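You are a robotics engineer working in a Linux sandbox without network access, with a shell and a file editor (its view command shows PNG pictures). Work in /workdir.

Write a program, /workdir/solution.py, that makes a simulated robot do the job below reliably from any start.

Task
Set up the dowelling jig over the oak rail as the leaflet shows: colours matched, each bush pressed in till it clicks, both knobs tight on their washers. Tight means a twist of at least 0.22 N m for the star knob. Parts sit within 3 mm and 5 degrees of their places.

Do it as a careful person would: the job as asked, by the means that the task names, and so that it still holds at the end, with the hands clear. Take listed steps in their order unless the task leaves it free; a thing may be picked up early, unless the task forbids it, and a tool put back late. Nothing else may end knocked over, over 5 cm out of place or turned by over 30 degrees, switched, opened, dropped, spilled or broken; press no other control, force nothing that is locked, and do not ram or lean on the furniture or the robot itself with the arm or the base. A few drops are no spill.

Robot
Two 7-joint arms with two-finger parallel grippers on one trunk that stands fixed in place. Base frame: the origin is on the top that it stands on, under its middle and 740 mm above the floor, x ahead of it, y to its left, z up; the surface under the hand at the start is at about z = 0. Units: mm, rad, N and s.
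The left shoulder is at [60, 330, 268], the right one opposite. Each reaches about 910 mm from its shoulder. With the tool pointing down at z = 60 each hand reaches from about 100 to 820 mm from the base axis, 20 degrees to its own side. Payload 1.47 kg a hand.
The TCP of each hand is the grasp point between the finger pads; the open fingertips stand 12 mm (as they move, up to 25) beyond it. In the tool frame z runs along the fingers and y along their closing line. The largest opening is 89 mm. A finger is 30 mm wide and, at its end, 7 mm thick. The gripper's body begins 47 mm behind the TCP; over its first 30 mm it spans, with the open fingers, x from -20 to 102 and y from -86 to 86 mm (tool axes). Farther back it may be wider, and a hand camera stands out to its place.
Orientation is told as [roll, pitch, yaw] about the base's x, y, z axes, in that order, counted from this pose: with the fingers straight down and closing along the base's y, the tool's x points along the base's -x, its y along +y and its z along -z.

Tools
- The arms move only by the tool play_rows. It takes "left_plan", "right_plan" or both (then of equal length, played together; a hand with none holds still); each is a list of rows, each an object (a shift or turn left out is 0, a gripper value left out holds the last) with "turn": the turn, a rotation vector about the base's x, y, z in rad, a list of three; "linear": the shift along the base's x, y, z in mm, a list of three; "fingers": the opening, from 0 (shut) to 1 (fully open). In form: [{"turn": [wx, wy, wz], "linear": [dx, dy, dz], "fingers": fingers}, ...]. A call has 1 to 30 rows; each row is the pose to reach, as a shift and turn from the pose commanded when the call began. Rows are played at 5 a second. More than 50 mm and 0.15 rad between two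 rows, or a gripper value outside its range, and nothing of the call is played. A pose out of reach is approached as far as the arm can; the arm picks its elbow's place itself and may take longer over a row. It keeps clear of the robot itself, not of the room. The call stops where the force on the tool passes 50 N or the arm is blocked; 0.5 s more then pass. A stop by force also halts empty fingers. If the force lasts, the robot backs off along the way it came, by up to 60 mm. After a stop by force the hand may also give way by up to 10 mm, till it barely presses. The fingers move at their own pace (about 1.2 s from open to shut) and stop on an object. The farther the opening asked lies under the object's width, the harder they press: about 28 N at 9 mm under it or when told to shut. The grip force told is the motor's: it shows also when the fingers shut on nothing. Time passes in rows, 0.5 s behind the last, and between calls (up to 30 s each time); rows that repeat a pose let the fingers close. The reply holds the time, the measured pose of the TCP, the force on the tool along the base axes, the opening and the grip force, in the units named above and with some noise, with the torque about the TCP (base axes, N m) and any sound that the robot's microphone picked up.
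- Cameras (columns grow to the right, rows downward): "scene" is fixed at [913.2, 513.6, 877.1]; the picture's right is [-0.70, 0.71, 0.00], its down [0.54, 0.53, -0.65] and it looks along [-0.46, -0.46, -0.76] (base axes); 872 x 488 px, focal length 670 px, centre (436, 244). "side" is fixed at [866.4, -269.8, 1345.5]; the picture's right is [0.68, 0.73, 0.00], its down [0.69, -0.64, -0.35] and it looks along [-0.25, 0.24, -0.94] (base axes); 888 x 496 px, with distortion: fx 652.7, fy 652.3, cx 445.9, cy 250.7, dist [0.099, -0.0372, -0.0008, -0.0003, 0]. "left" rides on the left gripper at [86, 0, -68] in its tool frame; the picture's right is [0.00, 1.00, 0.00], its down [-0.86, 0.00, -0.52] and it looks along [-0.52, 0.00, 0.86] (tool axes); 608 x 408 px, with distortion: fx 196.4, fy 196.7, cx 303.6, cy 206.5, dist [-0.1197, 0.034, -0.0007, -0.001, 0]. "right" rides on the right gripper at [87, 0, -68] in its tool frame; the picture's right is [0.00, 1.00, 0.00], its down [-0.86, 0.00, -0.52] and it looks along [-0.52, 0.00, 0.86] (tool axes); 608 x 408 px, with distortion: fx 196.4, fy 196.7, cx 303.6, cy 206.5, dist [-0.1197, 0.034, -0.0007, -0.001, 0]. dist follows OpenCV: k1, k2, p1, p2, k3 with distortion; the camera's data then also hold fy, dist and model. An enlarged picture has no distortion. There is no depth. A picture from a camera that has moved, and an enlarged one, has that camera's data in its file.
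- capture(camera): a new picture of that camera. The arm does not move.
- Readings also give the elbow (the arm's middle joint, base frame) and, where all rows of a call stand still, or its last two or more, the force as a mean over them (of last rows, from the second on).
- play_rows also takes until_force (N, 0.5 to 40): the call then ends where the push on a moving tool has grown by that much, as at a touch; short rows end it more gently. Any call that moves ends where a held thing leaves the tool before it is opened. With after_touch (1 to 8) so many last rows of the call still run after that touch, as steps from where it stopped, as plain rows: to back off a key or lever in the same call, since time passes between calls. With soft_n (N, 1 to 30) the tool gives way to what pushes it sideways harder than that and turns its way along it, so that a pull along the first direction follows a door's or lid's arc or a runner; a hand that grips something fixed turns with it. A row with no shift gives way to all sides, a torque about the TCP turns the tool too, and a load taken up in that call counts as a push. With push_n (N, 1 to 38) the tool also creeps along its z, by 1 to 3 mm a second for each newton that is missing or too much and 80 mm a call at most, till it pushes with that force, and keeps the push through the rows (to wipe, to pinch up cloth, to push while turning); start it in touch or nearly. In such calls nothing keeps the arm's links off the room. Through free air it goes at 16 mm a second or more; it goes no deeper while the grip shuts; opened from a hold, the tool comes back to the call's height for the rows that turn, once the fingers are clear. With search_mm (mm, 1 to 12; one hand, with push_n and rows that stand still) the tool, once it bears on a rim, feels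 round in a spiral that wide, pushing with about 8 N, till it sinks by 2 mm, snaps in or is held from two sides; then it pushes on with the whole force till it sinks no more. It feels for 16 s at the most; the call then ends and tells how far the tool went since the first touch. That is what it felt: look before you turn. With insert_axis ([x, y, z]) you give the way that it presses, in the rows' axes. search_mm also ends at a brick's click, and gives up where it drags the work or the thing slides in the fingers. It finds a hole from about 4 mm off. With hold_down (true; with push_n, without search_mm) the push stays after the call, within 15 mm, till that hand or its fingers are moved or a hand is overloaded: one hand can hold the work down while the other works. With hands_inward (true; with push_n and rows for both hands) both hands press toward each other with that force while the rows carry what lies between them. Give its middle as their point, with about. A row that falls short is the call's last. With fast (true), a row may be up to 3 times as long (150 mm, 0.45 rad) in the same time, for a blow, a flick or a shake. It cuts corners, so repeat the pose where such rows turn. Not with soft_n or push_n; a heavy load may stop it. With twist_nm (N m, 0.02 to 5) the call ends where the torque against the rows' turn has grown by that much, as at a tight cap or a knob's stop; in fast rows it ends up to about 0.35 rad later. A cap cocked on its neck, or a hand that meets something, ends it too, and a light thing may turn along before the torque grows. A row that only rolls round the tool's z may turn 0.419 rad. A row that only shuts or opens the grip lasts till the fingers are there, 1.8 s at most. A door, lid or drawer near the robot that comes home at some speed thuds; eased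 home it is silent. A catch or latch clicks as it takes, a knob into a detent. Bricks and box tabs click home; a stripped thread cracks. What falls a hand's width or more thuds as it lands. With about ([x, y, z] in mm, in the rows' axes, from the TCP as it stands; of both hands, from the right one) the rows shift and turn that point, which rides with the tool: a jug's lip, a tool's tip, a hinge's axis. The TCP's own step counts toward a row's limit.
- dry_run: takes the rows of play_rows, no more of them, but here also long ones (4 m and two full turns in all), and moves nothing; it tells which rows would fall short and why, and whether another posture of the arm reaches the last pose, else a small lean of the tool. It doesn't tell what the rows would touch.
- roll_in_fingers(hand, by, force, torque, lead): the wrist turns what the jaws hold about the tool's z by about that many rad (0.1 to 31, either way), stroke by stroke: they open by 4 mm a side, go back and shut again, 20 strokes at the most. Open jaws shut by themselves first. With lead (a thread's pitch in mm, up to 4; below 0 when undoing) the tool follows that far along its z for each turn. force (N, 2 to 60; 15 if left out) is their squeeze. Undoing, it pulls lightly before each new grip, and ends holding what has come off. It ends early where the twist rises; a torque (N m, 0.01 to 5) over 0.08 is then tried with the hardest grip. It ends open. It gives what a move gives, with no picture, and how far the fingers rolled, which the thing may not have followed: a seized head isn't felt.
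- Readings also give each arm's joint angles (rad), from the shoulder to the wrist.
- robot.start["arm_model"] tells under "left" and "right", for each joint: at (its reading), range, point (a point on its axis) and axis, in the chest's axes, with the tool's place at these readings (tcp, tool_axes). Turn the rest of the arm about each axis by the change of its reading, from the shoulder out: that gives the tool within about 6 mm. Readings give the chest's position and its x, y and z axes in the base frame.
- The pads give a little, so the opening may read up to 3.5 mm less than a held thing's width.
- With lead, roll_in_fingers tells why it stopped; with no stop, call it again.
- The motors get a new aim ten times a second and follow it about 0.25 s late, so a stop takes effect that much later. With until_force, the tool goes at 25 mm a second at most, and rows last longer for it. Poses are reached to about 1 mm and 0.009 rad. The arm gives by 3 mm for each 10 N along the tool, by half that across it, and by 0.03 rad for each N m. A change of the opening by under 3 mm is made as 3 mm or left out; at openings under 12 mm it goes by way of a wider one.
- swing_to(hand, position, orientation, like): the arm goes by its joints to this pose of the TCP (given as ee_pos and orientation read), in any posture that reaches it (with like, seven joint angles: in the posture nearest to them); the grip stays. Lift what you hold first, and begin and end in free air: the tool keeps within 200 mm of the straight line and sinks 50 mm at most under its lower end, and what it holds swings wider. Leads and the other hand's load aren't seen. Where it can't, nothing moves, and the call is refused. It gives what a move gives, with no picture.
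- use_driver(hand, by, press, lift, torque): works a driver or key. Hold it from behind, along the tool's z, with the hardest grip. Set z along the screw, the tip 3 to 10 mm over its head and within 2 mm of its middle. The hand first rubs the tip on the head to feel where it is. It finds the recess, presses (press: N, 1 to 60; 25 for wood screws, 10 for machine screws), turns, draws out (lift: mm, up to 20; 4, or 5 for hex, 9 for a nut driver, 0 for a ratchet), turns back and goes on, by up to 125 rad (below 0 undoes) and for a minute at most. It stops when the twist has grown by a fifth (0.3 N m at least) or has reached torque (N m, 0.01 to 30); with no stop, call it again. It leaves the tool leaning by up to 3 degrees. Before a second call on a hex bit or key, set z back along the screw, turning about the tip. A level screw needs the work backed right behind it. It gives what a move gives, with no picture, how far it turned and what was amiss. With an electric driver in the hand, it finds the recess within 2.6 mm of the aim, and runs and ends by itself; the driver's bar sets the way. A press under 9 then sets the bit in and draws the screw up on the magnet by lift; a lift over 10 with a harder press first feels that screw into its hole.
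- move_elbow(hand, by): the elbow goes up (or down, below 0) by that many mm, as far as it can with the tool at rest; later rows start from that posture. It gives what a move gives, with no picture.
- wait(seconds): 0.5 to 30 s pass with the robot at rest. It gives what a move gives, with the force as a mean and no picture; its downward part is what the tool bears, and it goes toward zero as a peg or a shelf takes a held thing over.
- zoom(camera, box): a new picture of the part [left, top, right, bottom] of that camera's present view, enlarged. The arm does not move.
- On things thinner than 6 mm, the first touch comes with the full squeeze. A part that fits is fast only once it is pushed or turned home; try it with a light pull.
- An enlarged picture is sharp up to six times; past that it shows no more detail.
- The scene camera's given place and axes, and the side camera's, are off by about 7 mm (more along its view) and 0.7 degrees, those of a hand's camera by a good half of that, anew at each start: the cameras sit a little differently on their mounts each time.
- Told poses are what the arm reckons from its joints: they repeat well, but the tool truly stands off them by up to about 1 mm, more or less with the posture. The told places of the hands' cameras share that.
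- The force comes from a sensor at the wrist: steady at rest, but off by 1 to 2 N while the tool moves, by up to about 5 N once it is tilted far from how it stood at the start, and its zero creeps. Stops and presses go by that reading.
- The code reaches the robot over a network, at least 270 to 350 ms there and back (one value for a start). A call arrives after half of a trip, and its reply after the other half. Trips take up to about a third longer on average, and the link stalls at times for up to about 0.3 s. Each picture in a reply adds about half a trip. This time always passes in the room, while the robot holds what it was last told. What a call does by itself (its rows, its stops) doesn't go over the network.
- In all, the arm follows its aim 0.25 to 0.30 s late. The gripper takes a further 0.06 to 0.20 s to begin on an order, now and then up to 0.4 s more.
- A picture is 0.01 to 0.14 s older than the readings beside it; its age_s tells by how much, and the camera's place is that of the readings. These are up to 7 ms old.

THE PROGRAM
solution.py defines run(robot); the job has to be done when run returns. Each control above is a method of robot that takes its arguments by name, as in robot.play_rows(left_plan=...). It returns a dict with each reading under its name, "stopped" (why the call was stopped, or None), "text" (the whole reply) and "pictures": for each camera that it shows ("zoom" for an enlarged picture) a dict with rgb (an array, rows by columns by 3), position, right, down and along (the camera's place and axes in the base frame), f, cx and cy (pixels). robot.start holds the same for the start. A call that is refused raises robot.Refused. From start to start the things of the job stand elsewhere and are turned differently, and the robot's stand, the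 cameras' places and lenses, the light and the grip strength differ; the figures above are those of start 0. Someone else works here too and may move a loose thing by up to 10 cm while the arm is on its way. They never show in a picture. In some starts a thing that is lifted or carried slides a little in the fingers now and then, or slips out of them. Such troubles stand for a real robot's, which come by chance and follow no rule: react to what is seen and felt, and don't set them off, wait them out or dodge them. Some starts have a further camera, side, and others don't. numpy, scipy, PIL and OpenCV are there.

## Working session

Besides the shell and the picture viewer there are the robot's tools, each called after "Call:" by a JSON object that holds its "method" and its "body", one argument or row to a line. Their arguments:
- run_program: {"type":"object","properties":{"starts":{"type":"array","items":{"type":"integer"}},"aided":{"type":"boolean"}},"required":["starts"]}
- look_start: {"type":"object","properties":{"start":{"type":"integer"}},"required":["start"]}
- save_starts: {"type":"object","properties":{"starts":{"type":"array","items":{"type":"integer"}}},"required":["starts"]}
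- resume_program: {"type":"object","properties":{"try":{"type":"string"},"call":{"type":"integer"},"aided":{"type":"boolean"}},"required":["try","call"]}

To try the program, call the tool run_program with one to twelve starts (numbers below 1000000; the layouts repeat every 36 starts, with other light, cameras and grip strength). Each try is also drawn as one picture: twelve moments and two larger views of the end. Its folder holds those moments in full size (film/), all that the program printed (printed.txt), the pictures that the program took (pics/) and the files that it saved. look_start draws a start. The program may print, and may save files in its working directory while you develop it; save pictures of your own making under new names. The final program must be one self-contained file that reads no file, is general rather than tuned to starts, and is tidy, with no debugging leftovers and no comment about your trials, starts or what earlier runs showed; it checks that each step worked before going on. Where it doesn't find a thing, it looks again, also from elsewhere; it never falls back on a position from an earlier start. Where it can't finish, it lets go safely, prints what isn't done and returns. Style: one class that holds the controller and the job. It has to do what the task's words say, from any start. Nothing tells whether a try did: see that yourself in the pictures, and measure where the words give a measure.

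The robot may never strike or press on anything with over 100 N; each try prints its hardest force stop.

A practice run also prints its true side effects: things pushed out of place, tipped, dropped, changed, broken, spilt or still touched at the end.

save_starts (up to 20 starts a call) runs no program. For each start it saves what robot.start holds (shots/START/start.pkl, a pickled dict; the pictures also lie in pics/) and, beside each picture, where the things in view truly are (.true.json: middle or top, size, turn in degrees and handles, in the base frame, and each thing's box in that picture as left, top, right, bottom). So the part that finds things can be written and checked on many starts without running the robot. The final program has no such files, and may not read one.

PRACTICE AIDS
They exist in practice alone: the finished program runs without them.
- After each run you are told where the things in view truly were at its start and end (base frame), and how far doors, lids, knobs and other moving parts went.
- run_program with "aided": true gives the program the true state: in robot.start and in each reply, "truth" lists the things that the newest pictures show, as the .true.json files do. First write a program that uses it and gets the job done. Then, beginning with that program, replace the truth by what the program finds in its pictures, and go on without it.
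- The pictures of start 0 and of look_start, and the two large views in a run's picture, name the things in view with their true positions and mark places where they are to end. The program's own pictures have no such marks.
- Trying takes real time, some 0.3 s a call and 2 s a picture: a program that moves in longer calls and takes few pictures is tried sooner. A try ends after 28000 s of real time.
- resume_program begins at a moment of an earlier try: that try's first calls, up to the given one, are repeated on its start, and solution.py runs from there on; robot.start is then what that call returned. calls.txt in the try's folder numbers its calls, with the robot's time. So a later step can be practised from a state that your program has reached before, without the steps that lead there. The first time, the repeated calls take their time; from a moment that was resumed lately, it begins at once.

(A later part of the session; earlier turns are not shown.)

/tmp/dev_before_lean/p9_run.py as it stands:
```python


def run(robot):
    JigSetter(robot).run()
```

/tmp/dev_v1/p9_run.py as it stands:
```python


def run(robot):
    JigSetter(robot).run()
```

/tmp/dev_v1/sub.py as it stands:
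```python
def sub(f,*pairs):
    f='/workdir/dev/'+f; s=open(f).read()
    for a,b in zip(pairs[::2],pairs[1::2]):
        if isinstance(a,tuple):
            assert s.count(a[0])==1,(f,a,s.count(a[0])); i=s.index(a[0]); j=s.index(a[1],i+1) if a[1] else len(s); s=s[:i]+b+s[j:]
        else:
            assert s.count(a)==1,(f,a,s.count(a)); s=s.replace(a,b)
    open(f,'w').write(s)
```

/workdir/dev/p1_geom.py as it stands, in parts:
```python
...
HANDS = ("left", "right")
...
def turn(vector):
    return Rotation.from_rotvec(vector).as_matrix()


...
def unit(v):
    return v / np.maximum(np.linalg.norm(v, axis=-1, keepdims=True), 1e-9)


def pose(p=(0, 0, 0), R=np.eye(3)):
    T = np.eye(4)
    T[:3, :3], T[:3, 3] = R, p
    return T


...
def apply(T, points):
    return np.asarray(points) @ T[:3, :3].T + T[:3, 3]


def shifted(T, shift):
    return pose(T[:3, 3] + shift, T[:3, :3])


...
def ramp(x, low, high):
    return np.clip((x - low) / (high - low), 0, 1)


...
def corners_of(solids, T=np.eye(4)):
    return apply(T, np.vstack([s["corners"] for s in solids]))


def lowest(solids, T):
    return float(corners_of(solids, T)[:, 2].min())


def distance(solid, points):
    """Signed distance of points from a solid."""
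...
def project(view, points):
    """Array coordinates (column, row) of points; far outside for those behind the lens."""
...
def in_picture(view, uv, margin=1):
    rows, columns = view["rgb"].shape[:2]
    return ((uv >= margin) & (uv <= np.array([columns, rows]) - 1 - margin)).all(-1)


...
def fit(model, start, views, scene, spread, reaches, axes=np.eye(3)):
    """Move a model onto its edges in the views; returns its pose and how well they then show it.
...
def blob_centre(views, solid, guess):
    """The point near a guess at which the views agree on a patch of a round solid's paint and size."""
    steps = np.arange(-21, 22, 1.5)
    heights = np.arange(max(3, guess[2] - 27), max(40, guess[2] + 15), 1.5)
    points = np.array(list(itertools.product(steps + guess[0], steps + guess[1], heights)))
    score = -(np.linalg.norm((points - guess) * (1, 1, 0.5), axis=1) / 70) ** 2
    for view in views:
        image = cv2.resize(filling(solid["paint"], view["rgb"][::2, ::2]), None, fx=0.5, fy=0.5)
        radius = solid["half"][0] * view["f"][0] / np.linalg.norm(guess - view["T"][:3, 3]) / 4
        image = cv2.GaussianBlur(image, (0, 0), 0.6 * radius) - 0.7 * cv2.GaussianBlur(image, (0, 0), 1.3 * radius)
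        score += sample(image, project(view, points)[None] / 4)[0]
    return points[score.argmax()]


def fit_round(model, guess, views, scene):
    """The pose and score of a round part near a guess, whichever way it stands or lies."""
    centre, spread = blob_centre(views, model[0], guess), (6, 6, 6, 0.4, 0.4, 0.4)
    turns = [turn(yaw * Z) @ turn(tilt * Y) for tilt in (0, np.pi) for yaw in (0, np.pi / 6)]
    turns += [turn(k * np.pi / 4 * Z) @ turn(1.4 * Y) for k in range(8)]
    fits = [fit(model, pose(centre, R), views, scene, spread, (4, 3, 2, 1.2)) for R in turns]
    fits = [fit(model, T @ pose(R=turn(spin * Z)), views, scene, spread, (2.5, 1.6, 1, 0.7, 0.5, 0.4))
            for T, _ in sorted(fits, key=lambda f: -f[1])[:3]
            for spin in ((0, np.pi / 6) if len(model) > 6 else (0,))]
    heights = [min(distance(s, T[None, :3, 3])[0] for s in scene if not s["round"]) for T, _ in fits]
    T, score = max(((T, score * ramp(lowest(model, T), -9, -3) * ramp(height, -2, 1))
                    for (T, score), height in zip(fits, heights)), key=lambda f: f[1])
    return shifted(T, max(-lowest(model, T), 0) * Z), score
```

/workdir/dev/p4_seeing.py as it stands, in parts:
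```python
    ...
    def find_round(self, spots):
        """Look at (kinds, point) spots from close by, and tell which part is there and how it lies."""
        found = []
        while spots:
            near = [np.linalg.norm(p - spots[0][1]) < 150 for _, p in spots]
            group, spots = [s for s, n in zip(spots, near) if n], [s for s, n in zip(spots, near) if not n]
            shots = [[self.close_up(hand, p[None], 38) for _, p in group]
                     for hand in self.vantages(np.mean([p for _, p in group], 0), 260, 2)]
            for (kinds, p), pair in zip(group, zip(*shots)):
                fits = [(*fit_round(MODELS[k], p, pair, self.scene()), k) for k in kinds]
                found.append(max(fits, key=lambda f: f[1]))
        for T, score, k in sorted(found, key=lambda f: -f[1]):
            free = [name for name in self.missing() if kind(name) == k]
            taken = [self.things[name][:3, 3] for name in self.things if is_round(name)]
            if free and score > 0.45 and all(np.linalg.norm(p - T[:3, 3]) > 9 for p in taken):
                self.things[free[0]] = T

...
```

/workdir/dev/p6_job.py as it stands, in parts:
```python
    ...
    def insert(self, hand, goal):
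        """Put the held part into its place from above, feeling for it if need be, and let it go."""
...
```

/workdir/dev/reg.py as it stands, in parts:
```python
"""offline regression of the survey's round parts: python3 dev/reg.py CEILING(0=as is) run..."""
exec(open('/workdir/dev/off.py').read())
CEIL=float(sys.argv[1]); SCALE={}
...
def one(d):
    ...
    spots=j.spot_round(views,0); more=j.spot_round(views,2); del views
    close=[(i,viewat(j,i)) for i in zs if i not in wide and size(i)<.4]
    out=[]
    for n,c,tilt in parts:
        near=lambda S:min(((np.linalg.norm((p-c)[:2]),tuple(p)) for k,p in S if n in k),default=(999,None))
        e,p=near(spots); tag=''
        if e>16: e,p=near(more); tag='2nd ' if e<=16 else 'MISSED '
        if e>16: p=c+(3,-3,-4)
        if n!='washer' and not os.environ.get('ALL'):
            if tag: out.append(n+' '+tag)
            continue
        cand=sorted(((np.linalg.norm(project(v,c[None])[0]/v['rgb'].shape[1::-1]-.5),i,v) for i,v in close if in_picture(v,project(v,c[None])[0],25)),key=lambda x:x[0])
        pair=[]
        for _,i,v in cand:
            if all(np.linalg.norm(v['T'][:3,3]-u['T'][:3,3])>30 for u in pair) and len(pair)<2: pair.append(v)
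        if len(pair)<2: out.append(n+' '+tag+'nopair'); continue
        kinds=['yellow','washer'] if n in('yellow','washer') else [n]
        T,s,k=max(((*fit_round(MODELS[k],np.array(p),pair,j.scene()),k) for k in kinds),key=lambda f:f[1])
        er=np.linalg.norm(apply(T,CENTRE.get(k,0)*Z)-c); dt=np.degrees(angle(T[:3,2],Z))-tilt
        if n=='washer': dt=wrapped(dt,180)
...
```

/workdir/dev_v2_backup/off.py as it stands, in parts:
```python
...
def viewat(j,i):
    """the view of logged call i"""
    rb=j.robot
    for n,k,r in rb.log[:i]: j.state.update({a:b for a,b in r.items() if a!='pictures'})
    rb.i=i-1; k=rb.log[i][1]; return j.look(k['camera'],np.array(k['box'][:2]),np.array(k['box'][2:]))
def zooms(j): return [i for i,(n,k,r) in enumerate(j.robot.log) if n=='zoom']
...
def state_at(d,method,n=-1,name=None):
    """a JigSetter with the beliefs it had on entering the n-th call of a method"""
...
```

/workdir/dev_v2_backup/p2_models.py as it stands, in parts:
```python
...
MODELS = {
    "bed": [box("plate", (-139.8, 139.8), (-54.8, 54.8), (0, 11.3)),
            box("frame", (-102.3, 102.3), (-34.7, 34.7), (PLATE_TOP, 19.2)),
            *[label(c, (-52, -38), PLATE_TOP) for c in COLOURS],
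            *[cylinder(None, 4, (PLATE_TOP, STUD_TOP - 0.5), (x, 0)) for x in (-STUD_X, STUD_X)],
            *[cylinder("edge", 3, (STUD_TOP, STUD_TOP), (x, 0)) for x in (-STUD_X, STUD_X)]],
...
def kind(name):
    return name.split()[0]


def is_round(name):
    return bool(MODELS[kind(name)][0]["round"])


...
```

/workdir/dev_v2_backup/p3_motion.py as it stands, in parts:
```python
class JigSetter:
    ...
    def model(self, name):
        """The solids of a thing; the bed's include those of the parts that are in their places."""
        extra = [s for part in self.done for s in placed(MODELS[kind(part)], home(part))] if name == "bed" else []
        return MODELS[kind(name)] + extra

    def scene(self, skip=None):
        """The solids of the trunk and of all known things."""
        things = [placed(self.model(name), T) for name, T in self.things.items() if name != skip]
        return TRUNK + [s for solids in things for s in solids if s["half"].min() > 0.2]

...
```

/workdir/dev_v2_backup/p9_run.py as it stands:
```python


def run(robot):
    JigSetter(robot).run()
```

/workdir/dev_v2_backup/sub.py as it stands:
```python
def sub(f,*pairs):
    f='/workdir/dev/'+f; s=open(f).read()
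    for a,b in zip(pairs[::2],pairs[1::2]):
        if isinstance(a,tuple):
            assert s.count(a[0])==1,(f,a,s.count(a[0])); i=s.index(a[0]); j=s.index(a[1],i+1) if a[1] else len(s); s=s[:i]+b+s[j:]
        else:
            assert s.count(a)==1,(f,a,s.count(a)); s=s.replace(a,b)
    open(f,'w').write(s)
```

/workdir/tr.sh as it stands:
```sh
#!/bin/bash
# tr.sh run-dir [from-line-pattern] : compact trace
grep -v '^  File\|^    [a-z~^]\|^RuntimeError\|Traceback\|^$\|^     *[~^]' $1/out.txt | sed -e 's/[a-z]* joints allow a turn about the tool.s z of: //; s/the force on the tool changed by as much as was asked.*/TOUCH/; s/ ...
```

```bash
cd /workdir && python3 - <<'E'
import sys; sys.path.insert(0,'dev')
from sub import sub
sub('p1_geom.py','''        image = cv2.GaussianBlur(image, (0, 0), 0.6 * radius) - 0.7''','''        image = cv2.morphologyEx(image, cv2.MORPH_CLOSE, np.ones((int(0.6 * radius) * 2 + 1,) * 2))
        image = cv2.GaussianBlur(image, (0, 0), 0.6 * radius) - 0.7''')
s=open('dev/p1_geom.py').read(); i=s.index('def fit_round(')
s=s[:i]+'''def plausibility(model, T, scene):
    """From 0 to 1: a part neither sinks into the bench or the things on it, nor floats far above them."""
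    corners, blocks = corners_of(model, T), [s for s in scene if not s["round"]]
    depth = min(distance(s, T[None, :3, 3])[0] for s in blocks)
    gap = min(corners[:, 2].min(), *(distance(s, corners).min() for s in blocks))
    return ramp(corners[:, 2].min(), -9, -3) * ramp(depth, -2, 1) * (1 - 0.2 * ramp(gap, 8, 20))


def fit_round(model, guess, views, scene):
    """The pose and score of a round part near a guess, whichever way it stands or lies."""
    centre, spread = blob_centre(views, model[0], guess), (6, 6, 6, 0.4, 0.4, 0.4)
    nearer = unit(sum(unit(view["T"][:3, 3] - centre) for view in views))
    starts = [pose(centre + d * nearer, turn(tilt * Y)) for tilt, d in ((0, 0), (0, -9), (0, 9), (0, 18), (np.pi, 0))]
    starts += [pose(centre, turn(k * np.pi / 4 * Z) @ turn(1.4 * Y)) for k in range(8)]
    fits = [fit(model, start, views, scene, spread, (4, 3, 2, 1.2)) for start in starts]
    fits = [fit(model, T @ pose(R=turn(spin * Z)), views, scene, spread, (2.5, 1.6, 1, 0.7, 0.5, 0.4))
            for T, _ in sorted(fits, key=lambda f: -f[1] * plausibility(model, f[0], scene))[:3]
            for spin in ((0, np.pi / 6) if len(model) > 6 else (0,))]
    T, score = max(((T, score * plausibility(model, T, scene)) for T, score in fits), key=lambda f: f[1])
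    return shifted(T, max(-lowest(model, T), 0) * Z), score
'''
open('dev/p1_geom.py','w').write(s)
s=open('dev/reg.py').read()
s=s.replace("if in_picture(v,project(v,c[None])[0],25))","if in_picture(v,project(v,c[None])[0],25) and np.linalg.norm(v['T'][:3,3]-c)<440)")
open('dev/reg.py','w').write(s)
E
R=$(cat /tmp/R); export ALL=1; (OUT=m0 timeout 570 python3 dev/reg.py 0 $R > /tmp/n0.txt &  OUT=m1 timeout 570 python3 dev/reg.py 1.4 $R > /tmp/n145.txt; wait); paste -d'|' <(cut -d' ' -f1,3- /tmp/n0.txt | sed 's/0\.//g') <(cut -d' ' -f3- /tmp/n145.txt | sed 's/0\.//g')
```

```text
021_40 w90 w94 r95 y89 b87 k83 k85|w90 w94 r95 y89 b87 k83 k85
021_43 w76 w94 r85 y89 b94 k74 k84|w73 w94 r85 y82 BAD(washer e4 t24) b94 k74 k84
021_44 w91 w96 r95 y83 b81 k89 k86|w92 w96 r94 y82 b80 k89 k86
021_45 w90 w97 r94 y75 b92 k86 k86|w87 w97 r94 y76 b92 k86 k86
021_46 w81 w90 r91 y68 b83 k73 BAD(knob e14 t179) k88|w81 w89 r91 y70 b67 k73 BAD(knob e14 t179) k88
021_53 w89 w96 r92 y88 b87 k83 k86|w83 w96 r91 y88 b87 k83 k86
021_54 w93 w94 r93 y82 b92 k80 k90|w87 w95 r93 y82 b86 k80 k90
021_57 w93 w95 r93 y83 b80 k79 k90|w92 w95 r92 y83 b80 k80 k90
022_37 w92 w97 r78 y92 b83 k87 k84|w91 w96 r78 y90 b83 k87 k83
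022_38 w88 w91 r95 y89 b93 k90 k90|w91 w91 r95 y89 b93 k90 k90
022_47 w89 w80 r90 y91 b87 k91 k86|w89 w80 r90 y91 b87 k91 k86
022_50 w90 w90 r76 y88 b87 k88 k53 BAD(knob e7 t58)|w93 w92 r76 y88 b87 k88 k53 BAD(knob e7 t58)
022_55 w92 w93 r94 y96 b87 k87 k86|w93 w93 r94 y96 b86 k87 k86
022_58 w94 w98 r91 y76 b75 k83 BAD(knob e4 t1) k86 BAD(knob e4 t1)|w84 w98 r91 y78 b76 k83 BAD(knob e4 t1) k86 BAD(knob e4 t1)
022_60 w90 w92 r84 y83 b89 k89 k85|w85 w92 r83 y83 b88 k89 k85
022_89 w89 w98 r96 y92 b91 k82 k84|w90 w97 r96 y91 b90 k82 k84
028_27 w93 w92 r95 y93 b85 k50 BAD(knob e7 t51) k86|w91 w2nd 92 r95 y87 b85 k51 BAD(knob e7 t50) k86
028_28 w92 w94 r93 y91 b89 k52 BAD(knob e8 t56) k83|w88 w94 r93 y88 b89 k52 BAD(knob e8 t56) k83
028_30 w79 w90 r59 BAD(red e3 t-15) y93 b87 k63 BAD(knob e5 t40) k79|w85 w90 r59 BAD(red e3 t-15) y93 b86 k63 BAD(knob e5 t40) k79
028_48 w94 w94 r95 y86 b87 k84 k92|w94 w95 r95 y82 b87 k84 k92
031_34 w96 w91 r96 y94 b88 k85 k86|w96 w91 r96 y91 b84 k85 k86
031_70 w85 w89 r94 y92 b88 k87 k89|w86 w89 r94 y92 b86 k87 k89
035_109 w94 w96 r82 y94 b81 k79 k81|w93 w97 r82 y92 b73 k79 k81
035_115 w86 w94 r88 y90 b93 k82 k84|w85 w87 r88 y90 b93 k82 k84
035_116 w90 washer nopair r95 y81 b80 k89 k88|w88 washer nopair r95 y79 b79 k89 k88
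035_117 w92 w96 r91 y77 b94 k84 k85|w90 w96 r90 y77 b93 k84 k85
035_120 w94 w94 r95 y89 b86 k86 k59 BAD(knob e7 t46)|w94 w95 r95 y83 b86 k86 k59 BAD(knob e7 t46)
035_122 w93 w93 r74 y87 b85 k86 k47 BAD(knob e8 t58)|w86 w91 r74 y87 b85 k86 k47 BAD(knob e8 t58)
035_126 w89 w88 r91 y79 b90 k82 k88|w84 w88 r91 y79 b88 k82 k88
035_138 w93 w86 r82 y94 b89 k67 BAD(knob e5 t40) k85|w94 w88 r82 y94 b89 k67 BAD(knob e5 t40) k85
```

```bash
cd /workdir && python3 - <<'E'
import sys; sys.path.insert(0,'dev')
from sub import sub
sub('p1_geom.py','''    starts = [pose(centre + d * nearer, turn(tilt * Y)) for tilt, d in ((0, 0), (0, -9), (0, 9), (0, 18), (np.pi, 0))]
    starts += [pose(centre, turn(k * np.pi / 4 * Z) @ turn(1.4 * Y)) for k in range(8)]
    fits = [fit(model, start, views, scene, spread, (4, 3, 2, 1.2)) for start in starts]
    fits = [fit(model, T @ pose(R=turn(spin * Z)), views, scene, spread, (2.5, 1.6, 1, 0.7, 0.5, 0.4))
            for T, _ in sorted(fits, key=lambda f: -f[1] * plausibility(model, f[0], scene))[:3]
            for spin in ((0, np.pi / 6) if len(model) > 6 else (0,))]
''','''    spins = [pose(R=turn(spin * Z)) for spin in ((0, np.pi / 6) if len(model) > 6 else (0,))]
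    groups = [[pose(centre + d * nearer, turn(tilt * Y)) @ spin for d in (-9, 0, 12) for spin in spins]
              for tilt in (0, np.pi)]
    groups.append([pose(centre, turn(k * np.pi / 4 * Z) @ turn(1.4 * Y)) for k in range(8)])
    fits = []
    for starts, keep in zip(groups, (1, 1, 3)):
        rough = [fit(model, start, views, scene, spread, (4, 3, 2, 1.2)) for start in starts]
        fits += [fit(model, T @ spin, views, scene, spread, (2.5, 1.6, 1, 0.7, 0.5, 0.4))
                 for T, _ in sorted(rough, key=lambda f: -f[1])[:keep] for spin in spins]
''')
s=open('dev/reg.py').read()
s=s.replace("        if n!='washer' and not os.environ.get('ALL'):","        if n not in os.environ.get('ALL','washer') and os.environ.get('ALL')!='1':")
open('dev/reg.py','w').write(s)
E
R=($(cat /tmp/R)); export ALL=1; time (OUT=m0 timeout 570 python3 dev/reg.py 0 ${R[@]:0:15} > /tmp/n0.txt &  OUT=m1 timeout 570 python3 dev/reg.py 0 ${R[@]:15} > /tmp/n145.txt; wait); cat /tmp/n0.txt /tmp/n145.txt | cut -d' ' -f1,3- | sed 's/0\.//g' | paste - -
```

```text
021_40 w90 w94 r95 y89 b87 k83 k85	021_43 w76 w94 r85 y89 b94 k74 k84
021_44 w91 w96 r95 y83 b81 k89 k87	021_45 w90 w97 r94 y75 b92 k86 k86
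021_46 w81 w90 r91 y68 b83 k85 k88	021_53 w89 w96 r92 y88 b87 k83 k86
021_54 w93 w94 r93 y82 b92 k80 k90	021_57 w93 w95 r93 y83 b80 k79 k90
022_37 w92 w97 r78 y92 b83 k87 k84	022_38 w88 w91 r95 y89 b93 k90 k90
022_47 w89 w80 r90 y91 b87 k91 k86	022_50 w90 w90 r76 y88 b87 k88 k83
022_55 w92 w93 r94 y96 b87 k87 k86	022_58 w94 w98 r91 y76 b75 k83 BAD(knob e4 t1) k86 BAD(knob e4 t1)
022_60 w90 w92 r84 y83 b89 k90 k85	022_89 w89 w98 r96 y92 b90 k81 k84
028_27 w93 w92 r95 y93 b85 k83 k86	028_28 w92 w94 r93 y91 b89 k81 k83
028_30 w79 w90 r59 BAD(red e3 t-15) y93 b87 k86 k79	028_48 w94 w94 r95 y86 b87 k84 k92
031_34 w96 w91 r96 y94 b88 k85 k86	031_70 w85 w89 r94 y92 b88 k87 k89
035_109 w94 w96 r82 y94 b81 k79 k81	035_115 w86 w94 r88 y90 b93 k82 k84
035_116 w90 washer nopair r95 y81 b80 k89 k88	035_117 w92 w96 r91 y77 b94 k84 k85
035_120 w94 w94 r95 y89 b86 k86 k92	035_122 w93 w93 r74 y87 b85 k86 k79
035_126 w89 w88 r91 y79 b90 k82 k88	035_138 w93 w86 r82 y94 b89 k90 k85
real	3m31.501s
user	6m52.371s
sys	0m3.195s
```

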